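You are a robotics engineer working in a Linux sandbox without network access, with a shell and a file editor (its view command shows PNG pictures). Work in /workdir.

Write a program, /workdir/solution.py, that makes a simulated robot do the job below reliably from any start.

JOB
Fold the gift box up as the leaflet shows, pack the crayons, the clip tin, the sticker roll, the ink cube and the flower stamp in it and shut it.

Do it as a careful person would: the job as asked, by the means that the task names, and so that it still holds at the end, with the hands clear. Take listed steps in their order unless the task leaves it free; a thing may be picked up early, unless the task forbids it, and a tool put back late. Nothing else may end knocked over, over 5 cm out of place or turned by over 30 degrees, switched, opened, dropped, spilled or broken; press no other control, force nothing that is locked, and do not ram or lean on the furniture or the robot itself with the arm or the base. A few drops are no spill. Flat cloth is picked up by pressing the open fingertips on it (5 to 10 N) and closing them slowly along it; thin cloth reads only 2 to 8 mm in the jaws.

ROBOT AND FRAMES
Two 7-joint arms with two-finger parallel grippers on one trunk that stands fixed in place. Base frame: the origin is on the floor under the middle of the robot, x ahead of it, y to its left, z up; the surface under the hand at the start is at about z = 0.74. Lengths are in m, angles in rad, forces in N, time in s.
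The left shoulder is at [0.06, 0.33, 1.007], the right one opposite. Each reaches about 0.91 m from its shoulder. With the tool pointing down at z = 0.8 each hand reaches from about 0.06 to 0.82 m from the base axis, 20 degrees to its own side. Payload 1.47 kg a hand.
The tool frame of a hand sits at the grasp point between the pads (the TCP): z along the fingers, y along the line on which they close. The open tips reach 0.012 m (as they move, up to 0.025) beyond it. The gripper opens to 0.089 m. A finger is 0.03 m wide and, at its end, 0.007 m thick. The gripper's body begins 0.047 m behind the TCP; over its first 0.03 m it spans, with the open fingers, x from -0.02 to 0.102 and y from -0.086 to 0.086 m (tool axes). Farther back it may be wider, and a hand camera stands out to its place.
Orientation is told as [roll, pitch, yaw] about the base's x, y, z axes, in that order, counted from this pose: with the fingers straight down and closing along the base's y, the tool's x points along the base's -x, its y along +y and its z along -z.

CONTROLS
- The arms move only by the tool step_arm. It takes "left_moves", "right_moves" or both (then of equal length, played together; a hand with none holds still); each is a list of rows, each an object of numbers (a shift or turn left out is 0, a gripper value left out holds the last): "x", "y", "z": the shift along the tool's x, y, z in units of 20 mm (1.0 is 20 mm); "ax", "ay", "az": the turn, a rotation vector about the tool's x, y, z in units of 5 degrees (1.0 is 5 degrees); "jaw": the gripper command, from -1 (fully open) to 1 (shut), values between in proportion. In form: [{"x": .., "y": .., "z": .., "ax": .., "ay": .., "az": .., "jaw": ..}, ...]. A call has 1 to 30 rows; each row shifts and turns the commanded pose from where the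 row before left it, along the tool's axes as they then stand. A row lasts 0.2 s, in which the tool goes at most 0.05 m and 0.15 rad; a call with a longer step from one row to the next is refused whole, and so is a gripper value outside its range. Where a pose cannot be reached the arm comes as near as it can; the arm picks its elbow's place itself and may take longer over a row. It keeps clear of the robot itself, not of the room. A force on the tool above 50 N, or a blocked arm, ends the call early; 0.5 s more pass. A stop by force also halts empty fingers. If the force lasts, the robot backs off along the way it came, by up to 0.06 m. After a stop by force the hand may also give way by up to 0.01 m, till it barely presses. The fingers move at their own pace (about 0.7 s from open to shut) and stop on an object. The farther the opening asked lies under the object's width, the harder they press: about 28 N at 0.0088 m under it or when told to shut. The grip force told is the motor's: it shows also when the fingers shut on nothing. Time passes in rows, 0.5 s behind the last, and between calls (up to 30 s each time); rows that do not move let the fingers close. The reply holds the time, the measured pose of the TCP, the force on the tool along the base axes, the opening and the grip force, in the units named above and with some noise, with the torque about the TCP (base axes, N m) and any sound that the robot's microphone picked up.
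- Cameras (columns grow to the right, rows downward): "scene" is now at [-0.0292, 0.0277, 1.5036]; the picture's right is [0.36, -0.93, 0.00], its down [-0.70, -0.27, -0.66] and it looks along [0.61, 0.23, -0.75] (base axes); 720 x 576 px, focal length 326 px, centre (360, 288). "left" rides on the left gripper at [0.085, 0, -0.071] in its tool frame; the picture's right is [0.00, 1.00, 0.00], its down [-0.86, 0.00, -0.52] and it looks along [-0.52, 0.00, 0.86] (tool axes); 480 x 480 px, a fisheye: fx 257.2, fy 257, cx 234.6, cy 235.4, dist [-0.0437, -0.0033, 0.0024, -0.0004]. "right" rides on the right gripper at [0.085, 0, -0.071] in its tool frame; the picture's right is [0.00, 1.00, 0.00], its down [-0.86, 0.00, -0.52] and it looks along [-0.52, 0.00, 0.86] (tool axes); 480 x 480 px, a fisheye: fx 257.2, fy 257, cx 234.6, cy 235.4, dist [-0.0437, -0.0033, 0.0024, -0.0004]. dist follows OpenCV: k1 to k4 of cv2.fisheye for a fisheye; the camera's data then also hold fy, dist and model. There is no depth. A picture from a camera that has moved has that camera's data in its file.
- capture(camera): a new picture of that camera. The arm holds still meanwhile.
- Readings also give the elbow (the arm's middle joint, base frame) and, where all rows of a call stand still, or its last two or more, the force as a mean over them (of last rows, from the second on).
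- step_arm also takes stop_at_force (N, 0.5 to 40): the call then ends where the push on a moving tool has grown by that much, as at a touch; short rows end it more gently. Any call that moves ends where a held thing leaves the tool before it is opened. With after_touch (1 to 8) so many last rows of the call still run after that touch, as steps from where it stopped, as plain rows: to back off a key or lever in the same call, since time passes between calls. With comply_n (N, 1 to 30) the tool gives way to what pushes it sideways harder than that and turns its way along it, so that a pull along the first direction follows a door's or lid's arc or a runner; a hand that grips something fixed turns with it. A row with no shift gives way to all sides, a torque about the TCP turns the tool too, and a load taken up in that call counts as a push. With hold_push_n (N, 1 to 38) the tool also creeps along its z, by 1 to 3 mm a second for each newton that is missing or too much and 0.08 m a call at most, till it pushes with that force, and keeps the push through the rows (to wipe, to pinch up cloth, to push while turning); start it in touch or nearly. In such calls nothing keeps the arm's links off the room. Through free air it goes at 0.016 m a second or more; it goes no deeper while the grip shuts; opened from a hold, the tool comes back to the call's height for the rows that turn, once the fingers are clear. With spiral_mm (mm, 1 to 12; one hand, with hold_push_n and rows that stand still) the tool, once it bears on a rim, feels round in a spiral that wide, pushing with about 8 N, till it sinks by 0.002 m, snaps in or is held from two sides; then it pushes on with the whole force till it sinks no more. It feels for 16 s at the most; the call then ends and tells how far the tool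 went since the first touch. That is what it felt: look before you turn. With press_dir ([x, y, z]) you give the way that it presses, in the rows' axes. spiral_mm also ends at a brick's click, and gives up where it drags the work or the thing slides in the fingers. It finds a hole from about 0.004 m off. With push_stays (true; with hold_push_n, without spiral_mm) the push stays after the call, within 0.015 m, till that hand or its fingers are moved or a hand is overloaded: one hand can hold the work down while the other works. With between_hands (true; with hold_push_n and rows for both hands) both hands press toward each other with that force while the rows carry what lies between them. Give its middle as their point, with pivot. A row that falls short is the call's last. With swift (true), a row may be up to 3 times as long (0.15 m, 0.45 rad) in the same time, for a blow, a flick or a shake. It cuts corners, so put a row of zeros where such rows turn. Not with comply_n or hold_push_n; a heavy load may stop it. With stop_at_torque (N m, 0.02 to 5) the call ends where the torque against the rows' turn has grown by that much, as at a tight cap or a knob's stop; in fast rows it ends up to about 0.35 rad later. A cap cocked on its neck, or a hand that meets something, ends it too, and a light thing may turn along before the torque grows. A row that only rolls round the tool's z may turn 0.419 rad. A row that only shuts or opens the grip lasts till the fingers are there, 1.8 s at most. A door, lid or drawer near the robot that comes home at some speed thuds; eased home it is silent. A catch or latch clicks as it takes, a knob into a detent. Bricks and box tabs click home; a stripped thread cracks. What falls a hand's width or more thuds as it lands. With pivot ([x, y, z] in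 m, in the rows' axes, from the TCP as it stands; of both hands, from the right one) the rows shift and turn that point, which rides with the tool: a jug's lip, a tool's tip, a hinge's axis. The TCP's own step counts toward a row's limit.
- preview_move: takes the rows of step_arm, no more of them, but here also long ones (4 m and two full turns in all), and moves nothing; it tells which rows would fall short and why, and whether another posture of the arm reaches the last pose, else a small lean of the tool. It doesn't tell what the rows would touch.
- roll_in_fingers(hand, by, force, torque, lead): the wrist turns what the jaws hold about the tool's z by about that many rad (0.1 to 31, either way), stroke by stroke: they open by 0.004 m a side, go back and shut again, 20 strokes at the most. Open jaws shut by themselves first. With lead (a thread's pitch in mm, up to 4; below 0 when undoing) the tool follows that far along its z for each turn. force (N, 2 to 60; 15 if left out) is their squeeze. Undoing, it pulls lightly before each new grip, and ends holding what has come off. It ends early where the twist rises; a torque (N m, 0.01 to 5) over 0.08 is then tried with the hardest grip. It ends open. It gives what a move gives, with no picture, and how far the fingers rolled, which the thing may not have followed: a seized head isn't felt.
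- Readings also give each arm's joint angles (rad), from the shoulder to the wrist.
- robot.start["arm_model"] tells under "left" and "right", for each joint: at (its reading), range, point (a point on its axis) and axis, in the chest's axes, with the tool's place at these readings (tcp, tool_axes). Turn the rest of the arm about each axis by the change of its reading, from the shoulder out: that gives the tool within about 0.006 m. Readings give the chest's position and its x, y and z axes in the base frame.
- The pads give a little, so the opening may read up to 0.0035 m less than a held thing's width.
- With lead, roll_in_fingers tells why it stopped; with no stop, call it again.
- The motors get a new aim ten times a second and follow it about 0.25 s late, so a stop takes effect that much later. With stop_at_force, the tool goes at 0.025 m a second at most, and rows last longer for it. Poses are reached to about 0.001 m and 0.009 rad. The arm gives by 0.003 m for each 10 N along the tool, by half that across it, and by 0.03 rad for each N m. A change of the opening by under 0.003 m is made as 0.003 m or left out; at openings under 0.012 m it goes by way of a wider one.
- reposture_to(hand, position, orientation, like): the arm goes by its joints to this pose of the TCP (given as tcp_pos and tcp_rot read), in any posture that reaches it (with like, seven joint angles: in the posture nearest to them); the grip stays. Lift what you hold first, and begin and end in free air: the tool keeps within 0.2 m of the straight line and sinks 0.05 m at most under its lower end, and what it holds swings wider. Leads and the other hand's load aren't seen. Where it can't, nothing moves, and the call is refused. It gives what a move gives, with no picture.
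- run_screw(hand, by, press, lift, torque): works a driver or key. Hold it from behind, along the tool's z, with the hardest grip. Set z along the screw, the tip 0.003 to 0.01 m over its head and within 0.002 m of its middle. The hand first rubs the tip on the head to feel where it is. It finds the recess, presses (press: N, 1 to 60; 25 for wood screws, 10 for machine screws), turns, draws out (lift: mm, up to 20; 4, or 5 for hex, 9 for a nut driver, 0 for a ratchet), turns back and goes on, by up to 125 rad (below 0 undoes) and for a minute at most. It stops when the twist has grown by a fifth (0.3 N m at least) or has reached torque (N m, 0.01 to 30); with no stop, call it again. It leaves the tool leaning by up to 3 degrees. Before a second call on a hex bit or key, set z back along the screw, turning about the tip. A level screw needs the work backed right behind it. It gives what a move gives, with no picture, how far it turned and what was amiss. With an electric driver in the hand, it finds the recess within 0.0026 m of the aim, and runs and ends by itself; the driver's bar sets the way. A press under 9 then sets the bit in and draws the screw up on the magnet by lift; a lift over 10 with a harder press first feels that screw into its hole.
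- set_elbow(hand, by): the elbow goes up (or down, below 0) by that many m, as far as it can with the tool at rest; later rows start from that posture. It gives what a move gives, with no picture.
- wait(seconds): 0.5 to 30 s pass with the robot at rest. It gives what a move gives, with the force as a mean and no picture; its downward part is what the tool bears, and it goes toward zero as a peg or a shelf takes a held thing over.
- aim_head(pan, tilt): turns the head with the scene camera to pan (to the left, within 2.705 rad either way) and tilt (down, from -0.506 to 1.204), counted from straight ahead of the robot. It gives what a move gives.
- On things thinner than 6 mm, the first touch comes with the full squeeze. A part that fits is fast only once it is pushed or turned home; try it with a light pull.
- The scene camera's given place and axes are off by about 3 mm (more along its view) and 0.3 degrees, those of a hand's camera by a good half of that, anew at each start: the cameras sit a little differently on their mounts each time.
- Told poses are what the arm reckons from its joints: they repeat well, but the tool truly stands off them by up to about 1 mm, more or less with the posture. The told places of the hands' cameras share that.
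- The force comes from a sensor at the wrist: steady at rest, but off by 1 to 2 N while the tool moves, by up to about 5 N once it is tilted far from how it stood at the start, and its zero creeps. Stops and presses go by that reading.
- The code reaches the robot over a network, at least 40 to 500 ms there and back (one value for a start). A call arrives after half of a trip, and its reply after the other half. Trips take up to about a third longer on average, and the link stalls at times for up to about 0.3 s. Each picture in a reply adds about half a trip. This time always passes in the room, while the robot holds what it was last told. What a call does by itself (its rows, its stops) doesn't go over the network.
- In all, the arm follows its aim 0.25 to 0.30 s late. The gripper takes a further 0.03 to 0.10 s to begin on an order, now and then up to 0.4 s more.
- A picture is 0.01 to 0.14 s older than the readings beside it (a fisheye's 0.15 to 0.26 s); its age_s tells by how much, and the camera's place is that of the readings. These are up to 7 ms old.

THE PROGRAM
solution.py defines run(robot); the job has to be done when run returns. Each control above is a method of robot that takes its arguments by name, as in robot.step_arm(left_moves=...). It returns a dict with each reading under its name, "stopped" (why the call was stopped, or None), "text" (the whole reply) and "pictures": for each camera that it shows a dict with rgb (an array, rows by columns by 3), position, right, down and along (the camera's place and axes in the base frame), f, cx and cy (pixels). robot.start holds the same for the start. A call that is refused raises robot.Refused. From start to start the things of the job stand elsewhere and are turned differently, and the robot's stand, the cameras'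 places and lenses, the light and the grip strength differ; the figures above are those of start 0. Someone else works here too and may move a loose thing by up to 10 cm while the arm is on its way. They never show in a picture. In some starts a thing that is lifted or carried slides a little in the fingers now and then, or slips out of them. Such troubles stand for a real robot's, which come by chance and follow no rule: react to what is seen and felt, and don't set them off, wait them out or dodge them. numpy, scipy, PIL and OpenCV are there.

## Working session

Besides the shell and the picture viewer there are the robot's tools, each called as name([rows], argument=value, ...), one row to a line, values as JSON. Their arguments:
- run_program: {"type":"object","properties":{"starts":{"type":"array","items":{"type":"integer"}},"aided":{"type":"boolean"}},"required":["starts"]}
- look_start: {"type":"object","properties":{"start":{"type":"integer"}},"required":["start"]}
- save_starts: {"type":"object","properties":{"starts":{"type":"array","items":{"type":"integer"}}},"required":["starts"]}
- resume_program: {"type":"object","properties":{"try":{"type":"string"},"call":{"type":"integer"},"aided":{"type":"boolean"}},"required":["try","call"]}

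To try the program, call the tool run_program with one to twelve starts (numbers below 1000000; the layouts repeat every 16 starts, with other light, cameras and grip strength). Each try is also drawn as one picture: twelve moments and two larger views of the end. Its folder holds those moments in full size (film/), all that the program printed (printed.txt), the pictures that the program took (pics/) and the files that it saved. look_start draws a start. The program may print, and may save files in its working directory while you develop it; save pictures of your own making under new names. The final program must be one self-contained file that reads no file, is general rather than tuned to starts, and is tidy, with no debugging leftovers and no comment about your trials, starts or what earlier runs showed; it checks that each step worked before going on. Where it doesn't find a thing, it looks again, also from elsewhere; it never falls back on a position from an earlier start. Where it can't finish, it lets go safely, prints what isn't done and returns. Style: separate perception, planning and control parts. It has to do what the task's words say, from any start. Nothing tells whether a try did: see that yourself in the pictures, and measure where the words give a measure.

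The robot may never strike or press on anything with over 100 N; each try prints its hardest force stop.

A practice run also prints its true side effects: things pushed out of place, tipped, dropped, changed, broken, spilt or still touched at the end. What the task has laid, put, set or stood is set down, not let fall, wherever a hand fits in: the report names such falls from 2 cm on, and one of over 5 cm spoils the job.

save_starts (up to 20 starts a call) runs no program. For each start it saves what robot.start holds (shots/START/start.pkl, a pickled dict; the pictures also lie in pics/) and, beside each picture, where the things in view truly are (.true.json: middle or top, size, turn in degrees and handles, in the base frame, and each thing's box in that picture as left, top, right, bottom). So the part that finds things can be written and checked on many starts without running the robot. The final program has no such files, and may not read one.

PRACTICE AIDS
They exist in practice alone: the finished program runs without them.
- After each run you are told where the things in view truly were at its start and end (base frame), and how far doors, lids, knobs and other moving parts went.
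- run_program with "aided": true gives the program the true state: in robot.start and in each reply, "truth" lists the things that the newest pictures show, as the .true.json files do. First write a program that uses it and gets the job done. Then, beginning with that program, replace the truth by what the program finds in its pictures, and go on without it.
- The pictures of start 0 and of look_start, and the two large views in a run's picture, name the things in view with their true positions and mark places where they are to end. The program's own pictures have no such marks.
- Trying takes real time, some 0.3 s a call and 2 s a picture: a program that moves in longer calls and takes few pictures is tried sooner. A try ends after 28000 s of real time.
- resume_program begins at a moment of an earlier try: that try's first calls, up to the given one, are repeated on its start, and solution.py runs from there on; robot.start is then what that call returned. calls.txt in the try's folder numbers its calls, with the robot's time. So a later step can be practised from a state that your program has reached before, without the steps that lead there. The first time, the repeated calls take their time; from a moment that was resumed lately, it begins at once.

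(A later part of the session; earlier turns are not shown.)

```bash
cd /workdir && cat core.py
```

```text
import re, numpy as np, cv2, pickle, json, time
from scipy.spatial.transform import Rotation as Rot
np.set_printoptions(precision=1,suppress=True,linewidth=200)
import builtins
_log=open('log.txt','w')
def print(*a): builtins.print(*a,file=_log,flush=True)
SHORT={'left side':'SL','right side':'SR','front wall':'F','wall top':'T','inner wall':'I','back wall':'B','lid':'Lid','left front ear':'eLF','right front ear':'eRF','left back ear':'eLB','right back ear':'eRB','left lid wing':'wL','right lid wing':'wR'}
R0=np.diag([-1.,1.,-1.])
def rpy2R(r): return Rot.from_euler('xyz',r).as_matrix()@R0
def R2rpy(R): return Rot.from_matrix(R@R0.T).as_euler('xyz')
def Rx(d): return Rot.from_euler('x',d,degrees=True).as_matrix()
def Ry(d): return Rot.from_euler('y',d,degrees=True).as_matrix()
def Rz(d): return Rot.from_euler('z',d,degrees=True).as_matrix()
def jaw_for(w): return float(np.clip(1-2*w/89.,-1,1))
def tip_len(w):
    """mm from TCP to finger tips at opening w mm"""
    q=np.linspace(0,0.85,50); y=35+35.465*np.cos(q)-42.039*np.sin(q); z=35.465*np.sin(q)+42.039*np.cos(q)
    return 12+float(np.interp(w,(2*(y-26))[::-1],z[::-1]))-42.039
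def split(R,h):
    z=R[:,2]; ax=np.cross([0,0,-1.],z); sn=np.linalg.norm(ax); rv=ax*np.arctan2(sn,-z[2])/max(sn,1e-12)
    Q=Rot.from_rotvec(-rv).as_matrix()@R@R0.T; lo=np.radians(-35 if h=='left' else -315)
    return np.r_[rv[:2],(np.arctan2(Q[1,0],Q[0,0])-lo)%(2*np.pi)+lo]
def join(q): return Rot.from_rotvec([q[0],q[1],0]).as_matrix()@Rot.from_rotvec([0,0,q[2]]).as_matrix()@R0
class Rig:
    """poses in box frame, mm; a pose is (tip point, R, opening mm)"""
    def __init__(s,robot):
        s.robot=robot; s.r=robot.start; s.T={}; s.cmd={}; s.w={}
        s.O=np.array([0,0,0.74]); s.B=np.eye(3); s.note(s.r); s.n=0; s.times=[]; s.strict=True
        for h in ('left','right'): s.sync(h); s.w[h]=s.r[h+'_opening']*1000
    def note(s,r):
        if 'left_tcp_pos' in r: s.r=r
        tr=r.get('truth')
        if tr:
            if isinstance(tr,dict): tr=tr.get('things',tr)
            s.last_truth={t['name']:t for t in tr}
            s.T.update(s.last_truth)
        return r
    def call(s,name,**k):
        s.n+=1; t=time.time(); t0=s.r['time_s']
        r=s.note(getattr(s.robot,name)(**k)); s.times.append((name,time.time()-t,r.get('time_s',t0)-t0))
        return r
    def sync(s,h): s.cmd[h]=(np.array(s.r[h+'_tcp_pos']),rpy2R(s.r[h+'_tcp_rot']))
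    def frame(s,c=None,yaw=None):
        if c is None: b=s.T['gift box']; c=b['centre']; yaw=b['yaw']+90
        s.O=np.array([c[0],c[1],0.74]); s.B=Rz(yaw)
    def world(s,p,R,w):
        Rw=s.B@R; return s.O+s.B@np.array(p,float)/1000-Rw[:,2]*tip_len(w)/1000,Rw
    def tip(s,h,cmd=False):
        p,R=s.cmd[h] if cmd else (np.array(s.r[h+'_tcp_pos']),rpy2R(s.r[h+'_tcp_rot']))
        return s.B.T@(p+R[:,2]*tip_len(s.w[h])/1000-s.O)*1000
    def R(s,h): return s.B.T@s.cmd[h][1]
    def F(s,h): return s.B.T@np.array(s.r[h+'_ft_force'])
    def rows(s,paths,step,turn):
        N=max(len(v) for v in paths.values()); out={h:[] for h in paths}; cur={h:(s.cmd[h][0],s.cmd[h][1],s.w[h]) for h in paths}
        for i in range(N):
            tg={}; n=1
            for h,v in paths.items():
                wp=v[min(i,len(v)-1)]; p0,Ra,w0=cur[h]
                R=wp[1] if len(wp)>1 and wp[1] is not None else s.B.T@Ra; w=wp[2] if len(wp)>2 else w0
                p,R=s.world(wp[0],R,w); a,b=split(Ra,h),split(R,h)
                tg[h]=(p,R,w,a,b); d=b-a
                n=max(n,int(np.ceil(max(np.linalg.norm(p-p0)/(step/1000),(np.linalg.norm(d)+0.3*min(abs(d[2]),np.linalg.norm(d[:2])))/turn)-1e-6)))
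            for h in paths:
                p0,Ra,w0=cur[h]; p,R,w,qa,qb=tg[h]
                a=p0+Ra[:,2]*tip_len(w0)/1000; b=p+R[:,2]*tip_len(w)/1000
                for k in range(1,n+1):
                    f=k/n; Rn=join(qa+(qb-qa)*f); wk=w0+(w-w0)*f if k<n else w
                    out[h].append((None,a+(b-a)*f-Rn[:,2]*tip_len(wk)/1000,Rn,wk))
                cur[h]=(p,R,w)
        return out
    def go(s,left=None,right=None,step=40,turn=0.13,still=0,ease=False,**k):
        paths={h:(v if isinstance(v,list) else [v]) for h,v in (('left',left),('right',right)) if v is not None}
        if ease:
            N=max(len(v) for v in paths.values())
            for h,v in paths.items():
                v=v+[v[-1]]*(N-len(v)); a=np.array(v[-2][0],float) if N>1 else s.tip(h,1); b=np.array(v[-1][0],float); d=np.linalg.norm(b-a)
                paths[h]=v[:-1]+[(b+(a-b)*min(f,k/max(d,1e-6)),)+tuple(v[-1][1:]) for k,f in ((25,.6),(11,.35),(4,.15),(1.5,.05))]+[v[-1]]
        out=s.rows(paths,step,turn)
        todo={h:[o[1:] for o in v]+[v[-1][1:]]*still for h,v in out.items()}
        while len(next(iter(todo.values()))):
            moves={}
            for h,v in todo.items():
                (pc,Rc),wc=s.cmd[h],s.w[h]; moves[h]=[]
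                for p,R,w in v[:30]:
                    row=dict(zip(('x','y','z','ax','ay','az'),map(float,np.r_[Rc.T@(p-pc)/0.02,np.degrees(Rot.from_matrix(Rc.T@R).as_rotvec())/5].round(6))))
                    if w!=wc: row['jaw']=jaw_for(w)
                    moves[h].append(row); pc,Rc,wc=p,R,w
            r=s.call('step_arm',**{h+'_moves':v for h,v in moves.items()},**k); done=len(moves[h])
            before=dict(s.cmd)
            if r['stopped']:
                print('   stopped',s.n,r['stopped']); m=re.search(r'row (\d+)',r['stopped']); done=int(m.group(1)) if m else done
            for h,v in todo.items():
                o=v[done-1]; s.cmd[h]=o[:2]; s.w[h]=o[2]
                err=np.linalg.norm(np.array(r[h+'_tcp_pos'])-o[0])
                if 'reach' in r['text'] or 'short' in r['text']: print('   !!',s.n,h,'off by',round(err*1000,1),[l for l in r['text'].split('\n') if 'reach' in l or 'short' in l])
                if 'hold_push_n' in k or 'short' in r['text']: s.sync(h)
            if 'out of reach' in r['text'] and s.strict: print(r['left_joint angles'],r['right_joint angles']); raise RuntimeError('reach')
            if r['stopped']:
                for h in before: s.sync(h)
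                if 'left the tool' not in r['stopped']: break
                todo={h:v[done-1:] for h,v in todo.items()}; n=len(next(iter(todo.values())))
                for h in before:
                    if h not in todo and 'hold_push_n' not in k: todo[h]=[before[h]+(s.w[h],)]*n
                for h in todo: s.w[h]=-1
            else: todo={h:v[done:] for h,v in todo.items()}
        for l in r['text'].split('\n'):
            if 'sound' in l or 'heard' in l or 'click' in l: print('   SOUND',l)
        return r
    def show(s,tag='',hands=('left','right')):
        f=lambda v:','.join('%.1f'%x for x in v)
        print('#%d'%s.n,tag,*['|%s %s F %s o%.0f'%(h[0],f(s.tip(h)),f(s.F(h)),s.r[h+'_opening']*1000) for h in hands],s.angs())
    def angs(s):
        T=s.last_truth; b=s.T['gift box']; c=s.B.T@(np.array(b['centre'])-s.O)*1000
        A=sorted((SHORT.get(n[9:],n[9:]),t['now']) for n,t in T.items() if 'now' in t and abs(t['now'])>1.5)
        return '| '+' '.join('%s=%.0f'%a for a in A)+' box %.0f,%.0f,%.0f y%.0f t%.0f'%(*c,b['yaw']+90,b['tilt'])
    def angles(s,tag=''): print('#%d'%s.n,tag,s.angs())
    def cap(s,c='scene',tag=''):
        r=s.call('capture',camera=c)
        if 'truth' in r: s.angles(tag)
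        return r['pictures'][c]
def ori(yaw=0,roll=0,pitch=0):
    """yaw about the tool first, then lean: roll>0 points the fingers to +v, pitch>0 to -u"""
    return Ry(pitch)@Rx(roll)@Rz(yaw)@R0
def unit(a): return np.array([np.cos(np.radians(a)),np.sin(np.radians(a)),0.])
Z=np.array([0,0,1.])
PIV={'left side':(0,91.6),'right side':(0,-91.6),'front wall':(-71.6,0),'back wall':(71.6,0)}
def refit(g):
    T=g.last_truth; b=T['gift box']; A=[(0,0)]; Bq=[b['centre'][:2]]; ang=[np.radians(b['yaw']+90)]
    for n,p in PIV.items():
        t=T.get('gift box '+n)
        if t: A.append(p); Bq.append(t['pivot'][:2])
    A=np.array(A)/1000; Bq=np.array(Bq); a=A-A.mean(0); q=Bq-Bq.mean(0)
    y=ang[0]
    if len(A)>2:
        y2=np.arctan2((a[:,0]*q[:,1]-a[:,1]*q[:,0]).sum(),(a*q).sum()); y=np.clip(y2,y-0.0087,y+0.0087)
    c=Bq.mean(0)-Rz(np.degrees(y))[:2,:2]@A.mean(0)
    g.frame(c,np.degrees(y))
def ang(g,n): return g.T['gift box '+n]['now']
def hold(g,h,p,R,force=20,w=0,zc=2.8):
    low=abs((R@[15.6,0,0])[2])+abs((R@[0,4.6+w/2,0])[2])
    g.go(**{h:((p[0],p[1],zc+low+0.3),R,w)},ease=True)
    g.go(**{h:(g.tip(h,1),)},still=5,hold_push_n=force,push_stays=True); refit(g)
def padpose(p,R,W,toward):
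    """pose that puts the tip edge of the pad that faces `toward` at p"""
    y=R[:,1]*(1 if R[:,1]@toward<0 else -1)
    return (np.array(p,float)-y*W/2,R,W)
def lift_path(H,out,L,R,W,press,ths,z0=-0.5):
    P=[]
    for th in ths:
        t=np.radians(th); P.append(padpose(H+out*((L-press)*np.cos(t)+1.4*np.sin(t))+Z*(z0+(L-press+3)*np.sin(t)),R,W,-out))
    return P
class Arm:
    def __init__(s,m,chest):
        s.q0=np.array(m['at']); s.lim=np.array(m['range']); s.P=np.array(m['point'])+chest; s.A=np.array(m['axis']); s.A/=np.linalg.norm(s.A,axis=1)[:,None]
        s.tcp=np.array(m['tcp'])+chest; s.R=np.array(m['tool_axes']).T
    def fk(s,q):
        R=np.eye(3); t=np.zeros(3); P=[];A=[]
        for i in range(7):
            p=R@s.P[i]+t; a=R@s.A[i]; P.append(p);A.append(a)
            Q=Rot.from_rotvec(a*(q[i]-s.q0[i])).as_matrix(); R=Q@R; t=Q@(t-p)+p
        return R@s.tcp+t,R@s.R,np.array(P),np.array(A)
def give(g,h):
    """compliance at the finger tips, mm per N, box frame"""
    if not hasattr(g,'arms'):
        st=g.robot.start if 'arm_model' in g.robot.start else pickle.load(open('/workdir/shots/13/start.pkl','rb'))
        g.arms={k:Arm(st['arm_model'][k],np.array(st['chest position'])) for k in ('left','right')}
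    p,R,P,A=g.arms[h].fk(np.array(g.r[h+'_joint angles'])); p=p+R[:,2]*0.0245
    J=np.cross(A,p-P).T
    C=J@np.diag([.5,.9,1.9,1.,2.2,1.4,1.])@J.T+R@np.diag([.18,.18,.25])@R.T
    return g.B.T@C@g.B
def lowest(R,w=0): return abs((R@[15.6,0,0])[2])+abs((R@[0,4.6+w/2,0])[2])
def press(g,h,p,R,force=20,w=0,zc=2.8):
    p=np.array([p[0],p[1],zc+lowest(R,w)])
    g.go(**{h:(p+Z*1.0,R,w)},ease=True); C=give(g,h)
    g.go(**{h:[(p,),(p-C@(Z*force),)]},step=3,still=1)
def unpress(g,h,up=60):
    p=g.tip(h); g.go(**{h:[(p,),(p+Z*up,)]})
def turn_to(g,yaw0,yaw1,p0,p1,roll=0,pitch=0,w=0):
    n=int(abs(yaw1-yaw0)//60)+1
    return [(np.array(p0)+(np.array(p1)-np.array(p0))*k/n,ori(yaw0+(yaw1-yaw0)*k/n,roll*k/n,pitch*k/n),w) for k in range(1,n+1)]
def slide(g,c,yaw,h='left',N=8):
    """slide the blank to centre c (m) and frame yaw"""
    y0=np.degrees(np.arctan2(g.B[1,0],g.B[0,0])); d=g.B.T@(np.r_[c,0.74]-g.O)*1000; dy=yaw-y0
    g.go(**{h:[((0,0,80),ori(),85),((0,0,3.0),)]},ease=True); p=g.tip(h,1)
    n=int(max(np.linalg.norm(d)/8,abs(dy)/2))+1
    g.go(**{h:(p,)},still=4,hold_push_n=N,push_stays=True); g.show('pressed',[h]); p=g.tip(h,1)
    g.go(**{h:[(p+d*k/n,ori(dy*k/n)) for k in range(1,n+1)]},hold_push_n=N); g.show('slid',[h])
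    g.go(**{h:(g.tip(h)+Z*40,)})
    refit(g); print('slid to',np.round(g.O*1000),g.T['gift box']['yaw']+90,'wanted',c,yaw)
def polar(H,out,th,r,n=0):
    t=np.radians(th); return H+(out*np.cos(t)+Z*np.sin(t))*r+(Z*np.cos(t)-out*np.sin(t))*n
V=np.array([0,1.,0]); U=np.array([1.,0,0])
def can(g,h,pose):
    p,R=g.world(*pose); pc,Rc=g.cmd[h]
    row=dict(zip(('x','y','z','ax','ay','az'),map(float,np.r_[Rc.T@(p-pc)/0.02,np.degrees(Rot.from_matrix(Rc.T@R).as_rotvec())/5].round(6))))
    return g.robot.preview_move(**{h+'_moves':[row]})['text']
```

```bash
cd /workdir && cat steps.py
```

```text
def seek(g,h,d,force,F0,step=1.2,tries=6):
    C=give(g,h)
    for _ in range(tries):
        f=-(g.F(h)-F0)@d
        if abs(f-force)<0.25*force+0.2: return True
        g.go(**{h:(g.tip(h,1)+(C@d*(force-f) if f>0.6 else d*step),)},still=2)
    return False
def frame_yaw(g): return np.degrees(np.arctan2(g.B[1,0],g.B[0,0]))
def slide2(g,path,N=11):
    H={'left':(np.array([0,114.,0]),g.B.T@ori(20,-8)),'right':(np.array([0,-114.,0]),g.B.T@ori(0,25))}
    for h,(p,R) in H.items(): p[2]=2.8+lowest(R)
    g.go(**{h:(p+Z*70,R,0) for h,(p,R) in H.items()}); g.go(**{h:(p+Z*1.0,) for h,(p,R) in H.items()},ease=True)
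    off={h:give(g,h)@(Z*N) for h in H}
    g.go(**{h:[(p,),(p-off[h],)] for h,(p,R) in H.items()},step=3,still=1); g.show('pressed')
    P={h:[] for h in H}; d0=np.zeros(3); y0=0
    for x,y,yaw in path:
        d1=g.B.T@(np.array([x,y,0.74])-g.O)*1000*1.2; y1=(yaw-frame_yaw(g))*1.35; n=int(max(np.linalg.norm(d1-d0)/12,abs(y1-y0)/3.5))+1
        for k in range(1,n+1):
            Q=Rz(y0+(y1-y0)*k/n)
            for h,(p,R) in H.items(): P[h].append((Q@p+d0+(d1-d0)*k/n-off[h],R))
        d0,y0=d1,y1
    g.go(**P,still=1); g.show('slid')
    g.go(**{h:[(g.tip(h),),(g.tip(h)+Z*60,)] for h in H},step=20)
def crease_right(g,top=64):
    H=-V*91.6+Z*1.4; R=ori(0,-4)
    g.go(left=padpose((0,141,50),R,89,-V),right=((0,-116,60),ori(0,25),0))
    press(g,'right',(0,-116),ori(0,25),20)
    g.go(left=padpose((0,141,2),R,89,-V),ease=True,still=2); F0=g.F('left')
    seek(g,'left',-Z,1.5,F0); g.show('table'); z=g.tip('left')[2]; C=give(g,'left')
    p=padpose((0,134.5,0),R,89,-V)[0]; p[2]=z
    g.go(left=[(p,),(p-C@V*3,)],step=3,still=2); g.show('edge'); seek(g,'left',-V,6,F0); g.show('pushed')
    p=g.tip('left'); e=lambda th:polar(H,V,th,226.1,-1.0)
    at=lambda th,P:(p+e(th)-e(0)-C@polar(0,V,th,P),)
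    g.go(left=[at(th,6) for th in (1,2.5,4.5,7.5,11,15)],step=20); g.show('lift')
    g.go(left=[at(th,6) for th in np.linspace(20,top,10)],step=25); g.show('top')
    g.go(left=[at(th,5) for th in np.arange(top-6,27,-6)]+[at(24,0),at(24,-20)],step=30); g.show('let go')
def pinch_left(g,goal,top=70):
    H=-V*91.6+Z*1.4; R=ori(0,-40); pp=lambda th,r,W:padpose(polar(H,V,th,r,-1.4),R,W,-V)
    g.go(left=[pp(19,255,89),pp(11,250,89),pp(3.5,245,89),pp(3.5,225,89),pp(5,202,89)],turn=0.145); g.show('under')
    g.go(left=[pp(th,202,89) for th in np.arange(8,51,6)]+[pp(50,202,45),pp(50,202,15)],step=25); g.show('scooped')
    g.go(left=((polar(H,V,50,202)),R,0),still=2); g.show('pinched')
    g.go(left=[(polar(H,V,th,202),ori(0,th-90),0) for th in list(np.arange(55,top+1,5))+list(np.arange(top-5,49,-5))]); g.show('creased')
    p=g.tip('right'); g.go(right=[(p,),(p+[0,0,12],),(p+[0,-25,70],)],step=15); g.show('free')
    y0=frame_yaw(g); d=g.B.T@(np.r_[goal[:2],0.74]-g.O)*1000+V*11; dy=goal[2]-y0; P=[]
    for f in np.linspace(0,1,13)[1:]:
        c=polar(H,V,50*(1-f)+0.3,183.2); a=50+45*f; Q=Rz(dy*f)
        P.append((Q@polar(c,V,a,18.8)+d*f,Q@ori(0,a-90),0))
    g.go(left=P); g.frame(g.O+g.B@d/1000,goal[2]); g.show('folded')
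    g.go(left=[(g.tip('left',1)+V*5,ori(0,-10),0),(g.tip('left',1)+V*8+Z*5,ori(0,-20),45),((0,125,75),ori(0,-20),45)],step=15); g.show('released')
LOOK=((-20,-110,210),ori(0,15),89)
def look(g,tag,pose=LOOK,fit=True):
    if pose: g.go(right=pose,turn=0.145)
    cam=g.cap('right',tag); g.shots.append((tag,cam,dict(g.last_truth),(g.O.copy(),frame_yaw(g)),{k:v for k,v in g.r.items() if k not in('pictures','truth')})); pickle.dump(g.shots,open('shots.pkl','wb'))
    if fit: refit(g)
def home(g):
    g.O=np.array([0,0,0.74]); g.B=np.eye(3)
    g.go(left=((390,400,380),ori(15),89),right=((390,-280,380),ori(),89))
    for h,q in (('left',[1.0,-0.7,-0.8,2.0,-0.5,1.7,-2.6]),('right',[1.3,-0.7,-0.8,2.05,-0.45,1.6,-2.5])):
        g.call('reposture_to',hand=h,position=list(g.r[h+'_tcp_pos']),orientation=list(g.r[h+'_tcp_rot']),like=q); g.sync(h)
    for h in ('left','right'): print(h,g.r[h+'_joint angles'],np.array(g.r[h+'_elbow'])*1000)
    g.call('aim_head',pan=0.2,tilt=0.95)
def fold_side(g,sg,a0):
    h,o=('left','right')[::sg]; out=V*sg; H=out*91.6+Z*1.4; R=ori(0,-30*sg); Ro=ori(0,15*sg)
    g.go(**{h:(out*160+Z*80,R,0),o:(-out*40+Z*80,Ro,0)})
    press(g,o,-out*40,Ro,20)
    def at(th,r=38):
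        if th<60:
            e=polar(H,out,th,42.9,-1.4); return e+out*4-Z*min(e[2]-3,11)
        return polar(H,out,th,min(r,33+max(0,th-100)/6),-1.4)+out*4-Z*2.3
    g.go(**{h:[(out*150+Z*45,),(at(a0-10)+out*8,)]},ease=True); C=give(g,h)
    P=[(at(th)-C@(out*(3 if th<60 else 0))+C@polar(0,out,th,0,2),) for th in np.arange(a0,136,7)]
    P+=[(at(th)+C@polar(0,out,th,0,f),) for th,f in ((140,6),(143,10),(146,14),(149,18),(152,20),(153,21))]
    g.go(**{h:P},still=6); g.show('over',[h])
    g.go(**{h:[(at(140),),(at(95)+Z*15,),(out*125+Z*70,)]}); g.show('rest',[h])
    return o
HF=-U*71.6+Z*1.4; HB=U*71.6+Z*1.4
def pitched(p,R,a):
    c=U*71.6; return (Ry(a)@(np.array(p,float)-c)+c,Ry(a)@R)
def grip_wall(g,u=20,z=16,yaw=180,lean=8):
    p=g.tip('left',1); y0=np.degrees(np.arctan2(-g.R('left')[1,0],-g.R('left')[0,0])); R=ori(yaw,-lean)
    q=np.array([u,91.6+(z-1.4)*np.tan(np.radians(lean)),z])
    g.go(left=[((p[0],p[1],max(p[2],80)),)]+turn_to(g,y0,yaw,(p[0],p[1],max(p[2],80)),q-R[:,2]*55,roll=-lean,w=36),turn=0.145)
    g.go(left=[(q,)],ease=True)
    g.go(left=[(q,None,18),(q,None,0)],still=2); g.show('wall held',['left'])
    return q,R
def crimp_ears(g,sg,a0=-65,gaps=(17,13),z=7):
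    h='left' if sg>0 else 'right'; out=V*sg
    for e,gap in zip((-1,1),gaps):
        H=out*91.6+U*68.3*e
        def at(ph,W=None,z=z):
            t=np.radians(ph); d=U*e*np.cos(t)-out*np.sin(t); n=out*np.cos(t)+U*e*np.sin(t)
            W=np.interp(ph,[30,80],[0,44]) if W is None else W; R=ori(0,-sg*np.interp(ph,[20,70],[10,0]))
            c=H+d*np.interp(ph,[25,80,110,160],[46,33,33,38])+n*(1.4+15.3*abs(n[0]))+out*8*np.clip(3*n@out,0,1)+Z*(z+np.interp(ph,[20,70],[1.5,3]))
            return padpose(c,R,W,out)
        def shut(W): return padpose(H-U*e*22+out*1.4+Z*(z+4),ori(),W,-out)
        g.go(**{h:[at(a0,z=65),at(a0)]},ease=True)
        g.go(**{h:[at(ph) for ph in np.arange(a0+10,16,10)]},step=25); g.show('ear 15',[h])
        g.go(**{h:[at(ph) for ph in np.arange(25,116,15)]+[at(128,36),shut(27),shut(gap)]},step=25,still=2); g.show('ear crimped',[h])
        g.go(**{h:[shut(27),at(125),at(105),at(85),at(75,44),at(75,44,z=70)]},step=25); g.show('ear rest',[h])
def wall_pose(lean,u=20,z=16,yaw=180): return (np.array([u,91.6+(z-1.4)*np.tan(np.radians(lean)),z]),ori(yaw,-lean))
def sweep_front(g,L,beta=24,lean=28,v0=0,shift=6):
    off=V*v0; TH=HF+Z*43.2
    def back(E,ln,ov,W=0):
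        R=ori(90,beta,-ln); y=R[:,1]*np.sign(R[0,1]); return (E+off+R[:,2]*ov-y*(W/2+7.5),R,W)
    edge=lambda f:polar(HF,-U,f,91.4,-1.4)
    E=pitched(edge(0),ori(),12)[0]-Z*5
    g.go(right=((-60,-110,130),ori(90),0),turn=0.145); g.go(left=pitched(*L,12),right=back(E-U*22+Z*45,lean,16)); g.show('pitched')
    g.go(right=[back(E-U*22,lean,16),back(E,lean,16)],step=20,ease=True)
    fs=(29,30,32,35,42,49,56,63,70,77,84,90)
    g.go(left=[pitched(*L,a) for a in (9,6,3,0)]+[(L[0]-Z*1.5,L[1])],right=[back(edge(f)+U*shift*min(1,f/60),np.interp(f,[45,84],[lean,0]),np.interp(f,[45,90],[16,9])) for f in fs],step=20,still=1); g.show('raised')
    def over(th,W=0):
        p=back(polar(TH,-U,90+th,41,-1.4)+U*np.interp(th,[0,15,70],[shift,shift+4,3]),0,0,W); return (p[0]+Z*15*np.sin(np.radians(beta))*min(1,th/40),)+p[1:]
    g.go(right=[over(t) for t in (7,14,21,28)],step=15,still=1); g.show('over')
    g.go(right=[over(t) for t in (38,48,58,68)]+[over(72,20),over(76,40),over(84,40)],step=15,still=1); g.show('over')
    def both(th,d=33,dz=0):
        IH=polar(TH,-U,90+min(th-12,98),6.5); q=polar(IH,-U,90+th,d,-1.4); b=np.interp(th,[90,135],[beta,14])
        return padpose(q+off+U*1+Z*(dz+15*np.sin(np.radians(b))),ori(90,b),q[0]+73,-U)
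    g.go(right=[both(t,d) for t,d in ((95,33),(105,34),(115,35),(125,37),(135,39),(145,41),(152,43))],step=15,still=1); g.show('roll')
    def sq(z,pitch,W):
        q=np.array([-73+W-(43-z)*np.tan(np.radians(max(pitch,0))),0,z+3.6]); return padpose(q+off+U*1,ori(90,14,pitch),W,-U)
    g.go(right=sq(6,8,31),step=5,turn=0.04); g.show('lean')
    g.go(right=[sq(*a) for a in ((7,8,26),(8,8,22),(9,5,19),(10,3,16),(11,1,13),(11,0,10),(11,-1,7),(9,1,7))],still=2); g.show('squeeze')
    p,R,_=sq(9,1,7)
    g.go(right=[(p,R,30),(p-R[:,2]*65,R,30)],left=[(L[0],L[1],30),(L[0]+Z*70,L[1],30)]); g.show('let go')
def seat(g):
    g.go(right=((-66,0,65),ori(90,5),0),left=((-30,170,110),ori(225,-15),36))
    g.go(right=((-66,0,51),),still=1); C=give(g,'right')
    for f in (5,12,20):
        g.go(right=(np.array([-66,0,47.5])-C@(Z*f),),step=3,still=2); g.show('seat',['right'])
    g.go(right=[((-66,0,60),),((-20,-170,110),ori(0,15),89)])
def hold_front(g,sg,v=48,roll=22):
    h='left' if sg>0 else 'right'; R=ori(-90*sg,-roll*sg); q=np.array([-68.35,v*sg,19])
    g.go(**{h:[(q-R[:,2]*75,R,40)]},turn=0.145); g.go(**{h:[(q,)]},ease=True)
    g.go(**{h:[(q,None,22),(q,None,0)]},still=2); g.show('front held',[h])
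    return q,R
def tipped(p,R,a):
    c=-U*73; return (Ry(-a)@(np.array(p,float)-c)+c,Ry(-a)@R)
def raise_lid(g,L,roll=40,r=125):
    def at(b,o,roll=roll,C=None):
        R=ori(-90,roll); C=polar(HB,U,b,r,-1.4)-V*122 if C is None else C
        x=R[:,0]*np.sign(R[1,0]); return padpose(C+R[:,2]*o/np.sin(np.radians(roll))-x*15,R,89,-U)
    C=tipped(polar(HB,U,0,r,-1.4)-V*122,ori(),12)[0]-Z*14
    g.go(left=tipped(*L,12),right=at(0,-15,C=C+Z*0),turn=0.145); g.show('tipped')
    g.go(right=at(0,9,C=C),step=15,still=1); g.show('under')
    bs=(24,25,27,31,37,44,51,58,65,72,79,85,90)
    g.go(left=[tipped(*L,a) for a in (9,6,3,0)]+[(L[0]-Z*1.5,L[1])],right=[at(b,np.interp(b,[24,60],[10,15])) for b in bs],step=20,still=1); g.show('raised')
LH=HB+Z*42.9
def wing_pose(sg,ph,W=0,dn=0,tilt=20,d0=16,s0=96):
    out=V*sg; Q=Rz(ph*sg); return (LH+out*87.7+Z*s0+Q@(out*(d0+15)-U*dn),Q@ori(90*sg,-tilt*sg),W)
def backed(p,d,W=None): return (p[0]-p[1][:,2]*d,p[1],p[2] if W is None else W)
def twist_wing(g,sg,top=130,end=55):
    h='left' if sg>0 else 'right'; at=lambda ph:wing_pose(sg,ph)
    g.go(**{h:[at(p) for p in np.linspace(0,top,9)[1:]]},still=1); g.show('twist')
    g.go(**{h:[at(p) for p in np.linspace(top,end,6)[1:]]},still=1); g.show('back')
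def tuck_pose(b,lean,W=0,v=-20,roll=10,sg=-1,d=12):
    H=polar(HB,U,b,175.4)+V*v; R=Ry(-lean)@ori(-90*sg,roll); return (polar(H,U,90+lean,d),R,W)
def crimp_pose(sg,ph,W=None,c=25,tilt=20,s0=94):
    out=V*sg; Q=Rz((ph/2-90)*sg); k=np.radians(90-ph/2)
    return (LH+out*87.7+Z*s0+Q@out*(14-c*np.cos(k)),Q@ori(90,-tilt*sg),2*(c*np.sin(k)+1.4*np.cos(k)) if W is None else W)
def crimp_wing(g,sg,gap=0):
    h='left' if sg>0 else 'right'; p=wing_pose(sg,70,26); q=crimp_pose(sg,60,76); by=lambda u,v,z:(q[0]+[u,v*sg,z],)+q[1:]
    g.go(**{h:[wing_pose(sg,70),p,backed(p,42),(backed(p,42)[0]+V*sg*45,)+p[1:],by(20,62,40),by(40,28,0)]},turn=0.145); g.go(**{h:[q]},step=20,still=1); g.show('around')
    g.go(**{h:[crimp_pose(sg,ph) for ph in (65,80,95,110,125,140,152)]+[crimp_pose(sg,170,gap)]},step=15,still=3); g.show('crimped')
def uncrimp(g,sg):
    h='left' if sg>0 else 'right'; q=crimp_pose(sg,80,60)
    g.go(**{h:[crimp_pose(sg,ph) for ph in (140,110,85)]+[q,(q[0]+Z*36+V*sg*25,)+q[1:]]},step=20,still=1); g.show('uncrimped')
def bear(g,h,f=5):
    g.go(**{h:(g.tip(h,1)-give(g,h)@(Z*f),)},step=3)
def take_tuck(g,sg,via):
    h='left' if sg>0 else 'right'; tp=lambda W:tuck_pose(90,0,W,50*sg,-22*sg,sg)
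    g.go(**{h:via+[backed(tp(50),50)]},turn=0.145); g.go(**{h:[tp(50),tp(14),tp(0)]},step=20,still=2); bear(g,h); g.show('tuck held')
    return tp(0)
def lid_flaps(g,L):
    wp=lambda W,d0=-15,dn=0:wing_pose(-1,0,W,dn,d0=d0)
    g.go(right=[wp(89,16,43),wp(40,-15,18.6),wp(14,-15,5),wp(0)],step=20,still=2); bear(g,'right'); g.show('lid held')
    T=take_tuck(g,1,[backed(L+(0,),0,36),backed(L+(0,),75,36),((-40,130,210),ori(270,-22),50)])
    g.go(right=[wp(0),wp(20),wp(20,16),wp(0,16)],step=20,still=2); g.show('wing')
    twist_wing(g,-1,125,70); crimp_wing(g,-1); uncrimp(g,-1)
    take_tuck(g,-1,[((60,-115,225),ori(90,22),50)])
    g.go(left=[T,backed(T,0,30),backed(T,50,30),((50,135,250),ori(180,-20),40),backed(wing_pose(1,0,40),60)],turn=0.145)
    g.go(left=[wing_pose(1,0,40),wing_pose(1,0,14),wing_pose(1,0)],step=20,still=2); g.show('left pinched')
    twist_wing(g,1,125,70); crimp_wing(g,1); uncrimp(g,1); g.go(left=((-20,240,250),ori(160,-15),26),turn=0.145)
    tp=lambda b,lean,W=0:tuck_pose(b,lean,W,-50,22)
    g.go(right=[tp(90-50*f,55*f) for f in np.linspace(0,1,11)[1:]],still=1); g.show('tuck folded')
    g.go(right=[tp(40+5*f,55-40*f) for f in np.linspace(0,1,5)[1:]]+[tp(45,15,30),backed(tp(45,15,30),60)],still=1); g.show('tuck free')
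SPOTS={'crayons':(-24,40,90,38),'clip tin':(-28,-42,0,46),'sticker roll':(32,51,0,40),'ink cube':(32,-4,0,34),'flower stamp':(32,-55,0,32)}
def pack(g):
    y0=frame_yaw(g)
    for n,(u,v,yaw,W) in SPOTS.items():
        look(g,'tray '+n,((0,-220,190),ori(),89),False); p0=np.zeros(3)
        if n=='crayons': yaw-=180
        for _ in range(4):
            t=g.T[n]; p=g.B.T@(np.array(t['centre'])-g.O)*1000; a=t['yaw']-y0; p[2]=9.5
            if n=='crayons': a=a%180-180
            elif n in('clip tin','sticker roll'): a=0
            else: a=(a+45)%90-45
            R=ori(a)
            if np.linalg.norm(p-p0)<8: break
            look(g,'hover '+n,(p+Z*65,R,W+18),False); p0=p
        g.go(right=(p,R),ease=True); g.go(right=[(p,R,W+2),(p,R,W-9)],still=2); g.show(n,['right'])
        q=np.array([u,v,8.0]); g.go(right=[(p+Z*50,),(q+Z*51,ori(yaw))],still=2); look(g,'carried '+n,None,False)
        g.go(right=(q,),ease=True,still=1); g.show('down',['right']); g.go(right=[(q,None,W+6),(q,None,W+6),(q+Z*65,)]); look(g,'placed '+n,None,False)
def held(g,h): return g.tip(h,1),g.R(h)
def lid_point(b,l,s,n=0): return polar(polar(HB,U,b,42.9),U,b+l,s,n)
def push_shut(g):
    def guide(u,z,lean,W=24):
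        R=Ry(-lean)@ori(0,18); return (np.array([u,0,z+lowest(ori(0,18),W)])-R[:,0]*np.sign(R[0,0])*15,R,W)
    def behind(a):
        R=ori(90,-8); return padpose(lid_point(a,0,132.5,-1.4)+U*8-Z*22,R,0,U)
    def on(l,s,lean,W=68):
        R=Ry(lean)@ori(90); n=polar(0,U,90+l,0,-1); y=R[:,1]*np.sign(R[0,1])
        return padpose(lid_point(90,l,s,-1.4)+n*max(0,7*y@n),R,W,U)
    def straddle(l,f):
        p=on(l,62,np.degrees(np.arccos((74-lid_point(90,l,62,-1.4)[0])/68))); return (p[0]-C@(Z*f),)+p[1:]
    q=guide(-74,22,18); p=behind(35)
    g.go(right=[((-60,-90,200),),backed(q,70)],turn=0.145); g.go(right=[(q[0]-U*8,),q],ease=True)
    g.go(left=(p[0]+Z*140+U*25,)+p[1:],turn=0.145); g.go(left=(p[0]+U*25,)); g.call('set_elbow',hand='left',by=0.15)
    g.go(left=[behind(a) for a in np.arange(35,91,5)],step=20); g.show('upright')
    ls=(0,20,35,50,58,64)
    g.go(left=[on(l,np.interp(l,ls,(108,105,88,68,60,56)),np.interp(l,ls,(5,12,20,26,29,29)),min(68,l*17/5)) for l in range(4,65,4)],step=20); g.show('down'); C=give(g,'left')
    g.go(left=straddle(64,3),step=4,still=1); g.show('straddled')
    g.go(right=[guide(-92,35,15),guide(-94,92,5),guide(-86,92,5)],step=20); g.show('ready')
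    g.go(right=[guide(-77,83,5),guide(-67,75,5),guide(-57,70,5),guide(-49,68,5)],step=6,still=1); g.show('tuck in')
    for l,f,u,z in ((69,4,-53,58),(74,5,-57,50),(78,6,-60,49),(81,6,-62,49)):
        g.go(left=straddle(l,f),right=guide(u,z,5),step=4,still=1); g.show('lowered')
    g.go(right=[guide(-80,55,10),guide(-90,110,10)]); g.show('R off')
    for l,f in ((85,7),(90,8)):
        g.go(left=straddle(l,f),step=4,still=1); g.show('lowered')
    p=straddle(90,0); g.go(left=[p,(p[0]+U*5+Z*8,),(p[0]+U*25+Z*70,)],step=15); g.show('left off')
    g.go(right=((-20,-170,200),ori(),0),left=((60,200,250),))
```

```bash
cd /workdir && cat e16.py; cat mk.sh pr.sh; cat tmp/tv.py; cat tmp/t1.py; ls runs | tail -12; ls runs/048_start1; cat tools_sheet.py
```

```text
GOALS={(524,244):[(.44,.27,-10),(.44,.26,-2)],(454,232):[(.43,.26,-8)],(474,124):[(.42,.15,5)],(494,227):[(.44,.24,0)],(542,170):[(.44,.16,0)],(398,176):[(.41,.19,-2)],(500,193):[(.44,.2,0)],(525,20):[(.45,.09,-3)],
(564,188):[(.48,.2,-10),(.48,.18,0)],(616,320):[(.45,.30,4)],(533,209):[(.44,.2,-2)],(408,306):[(.43,.26,0)],(497,250):[(.44,.27,-2)],(464,218):[(.43,.205,-2)],(588,259):[(.44,.21,0)],(594,256):[(.5,.3,-20),(.44,.24,0)]}
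def run(robot):
    g=Rig(robot); g.shots=[]; home(g); cam=g.cap('scene'); g.shots.append(('map',cam,dict(g.last_truth),None,None))
    c=np.array(g.T['gift box']['centre'][:2])*1000; path=GOALS[min(GOALS,key=lambda k:np.hypot(*(c-k)))]; goal=path[-1]
    g.frame(); refit(g); slide2(g,path); g.frame(goal[:2],goal[2]); g.go(left=((-20,200,150),ori(0,-10),89))
    look(g,'flat0'); look(g,'flat1',((60,-60,200),ori(-90,20),89)); look(g,'flat2',((40,-90,220),ori(-170,15),89)); look(g,'flat3',((20,-60,220),ori(40,15),89))
    crease_right(g); pinch_left(g,goal); look(g,'creased')
    o=fold_side(g,-1,20); unpress(g,o,80); fold_side(g,1,45); crimp_ears(g,1); unpress(g,'right',80)
    grip_wall(g,u=10,lean=0); look(g,'left ears'); crimp_ears(g,-1); look(g,'ears')
    sweep_front(g,held(g,'left')); seat(g); look(g,'front')
    L=hold_front(g,1); raise_lid(g,L); lid_flaps(g,L); look(g,'flaps')
    pack(g); look(g,'packed'); push_shut(g); look(g,'shut')
#!/bin/bash
cat core.py steps.py $1 > solution.py
#!/bin/bash
n=$(ls runs | tail -1 | cut -c1-3); for d in runs/${n}_start${1:-*}; do echo "== $d"; sed "${S:-}" $d/log.txt | cut -c1-${W:-250}; grep -A30 Traceback $d/printed.txt | grep -v "^ *[~^]*$" | tail -7 | cut -c1-160; done
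import sys,glob,pickle,time,builtins
exec("".join(open("/workdir/src/"+f).read() for f in ("p0_geometry.py","p1_see.py","p2_plan.py")))
sys.path.insert(0,'/workdir/tmp')
PIV={'left side':(0,91.6),'right side':(0,-91.6),'front wall':(-71.6,0),'back wall':(71.6,0)}
NAMES={'front wall':'front','wall top':'rim','inner wall':'inner','back wall':'back','lid flap':'tuck','left lid wing':'left wing','right lid wing':'right wing'}
np.set_printoptions(precision=1,suppress=True,linewidth=200)
def truth_pose(T):
    b=T['gift box']; A=[(0,0)]; Bq=[b['centre'][:2]]; y=np.radians(b['yaw']+90)
    for n,p in PIV.items():
        t=T.get('gift box '+n)
        if t: A.append(p); Bq.append(t['pivot'][:2])
    A=np.array(A)/1000; Bq=np.array(Bq); a=A-A.mean(0); q=Bq-Bq.mean(0)
    if len(A)>2: y=np.clip(np.arctan2((a[:,0]*q[:,1]-a[:,1]*q[:,0]).sum(),(a*q).sum()),y-0.0087,y+0.0087)
    c,s=np.cos(y),np.sin(y); return np.r_[(Bq.mean(0)-np.array([[c,-s],[s,c]])@A.mean(0))*1000,np.degrees(y)]
def truth_folds(T): return {NAMES.get(n[9:],n[9:]):t['now'] for n,t in T.items() if 'now' in t}
def draw(view,box,tag=''):
    im=cv2.resize(np.ascontiguousarray(view.picture['rgb'][...,::-1]),None,fx=2,fy=2,interpolation=cv2.INTER_CUBIC)
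    e=Edges(view,box).search(box,3); ok=e.seen&(np.abs(e.misfit(box))<1.8)
    for p,l,o in zip(e.pixels(box),e.lines,ok): cv2.circle(im,tuple(np.round((p*2+0.5)*8).astype(int)),12,((255,255,0) if l else (0,255,0)) if o else (0,0,255),-1,shift=3)
    cv2.putText(im,tag,(4,24),0,0.9,(0,255,255),2); return im
exec(open('/workdir/tmp/tv.py').read())
rng=np.random.default_rng(0); ims=[]
for f in sorted(glob.glob('/workdir/runs/04[78]*/shots.pkl')):
    S=pickle.load(open(f,'rb')); flat=[s for s in S if s[0] in('flat0','flat1','flat2')]
    if len(flat)<3: continue
    tp=np.mean([truth_pose(s[2]) for s in flat],0); t=time.time()
    print(f[14:26],'single',*[fit_box([View(s[1])],Box(tp+[5,-4,1])).place-tp for s in flat],end=' ')
    mount=np.zeros(6); b=fit_box([View(s[1]) for s in flat],Box(tp+[5,-4,1]),mount=mount)
    print('joint',b.place-tp,'mount',mount[:3],mount[3:]*10,'sup %.2f'%b.support['all'],'%.1fs'%(time.time()-t))
    known={}
    for s in S:
        if 'gift box' not in s[2]: continue
        known.update(truth_folds(s[2]))
        if s[0] not in('creased','left ears','ears','front','flaps'): continue
        tp=truth_pose(s[2]); free={'creased':['left side','right side'],'left ears':['left front ear','left back ear','right side','right front ear','right back ear'],'ears':['right side','right front ear','right back ear','left front ear','left back ear'],'front':['front'],'flaps':['back','lid','tuck','left wing','right wing']}[s[0]]
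        base={k:v for k,v in known.items()}
        if s[0]=='left ears': base.update({'right front ear':-29,'right back ear':-29})
        if s[0]=='flaps': base.update({'tuck':52,'left wing':92})
        if s[0] in('front','flaps'): base.update({'left front ear':90,'right front ear':90,'left side':89})
        v=View(s[1],mount); b=fit_box([v],Box(tp+rng.normal(0,1,3)*[4,4,1.5],{k:a+(rng.normal(0,4) if k in free else 0) for k,a in base.items()}),free)
        print('    ',s[0],b.place-tp,'sup %.2f'%b.support['all'],*['%s %.0f/%.0f(%.1f)'%(''.join(w[0] for w in k.split()),b.folds[k],base[k],b.support.get(k,-1)) for k in free])
        if '048_start15' in f: ims.append(draw(v,b,s[0])[40:780,200:840])
ims.append(ims[0]*0); cv2.imwrite('/workdir/tmp/a.png',np.vstack([np.hstack(ims[:3]),np.hstack(ims[3:6])]))
045_start13
046_start13
047_start1
047_start11
047_start15
047_start7
047_start9
048_start1
048_start15
048_start2
048_start7
048_start9
calls.txt
film
film.png
log.txt
pics
printed.txt
shots.pkl
solution.py
import sys,cv2,numpy as np
def sheet(files,out,cols=4,w=480):
    ims=[]
    for f in files:
        im=cv2.imread(f); s=w/im.shape[1]
        im=cv2.resize(im,None,fx=s,fy=s,interpolation=cv2.INTER_AREA if s<1 else cv2.INTER_CUBIC)
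        cv2.putText(im,'/'.join(f.split('/')[-3:]).replace('/pics','').replace('/film',''),(4,14),0,0.45,(0,255,255),1)
        ims.append(im)
    h=max(i.shape[0] for i in ims)
    ims=[np.pad(i,((0,h-i.shape[0]),(0,0),(0,0))) for i in ims]
    while len(ims)%cols: ims.append(np.zeros_like(ims[0]))
    cv2.imwrite(out,np.vstack([np.hstack(ims[i:i+cols]) for i in range(0,len(ims),cols)]))
if __name__=='__main__':
    sheet(sys.argv[4:],sys.argv[1],int(sys.argv[2]),int(sys.argv[3]))
```

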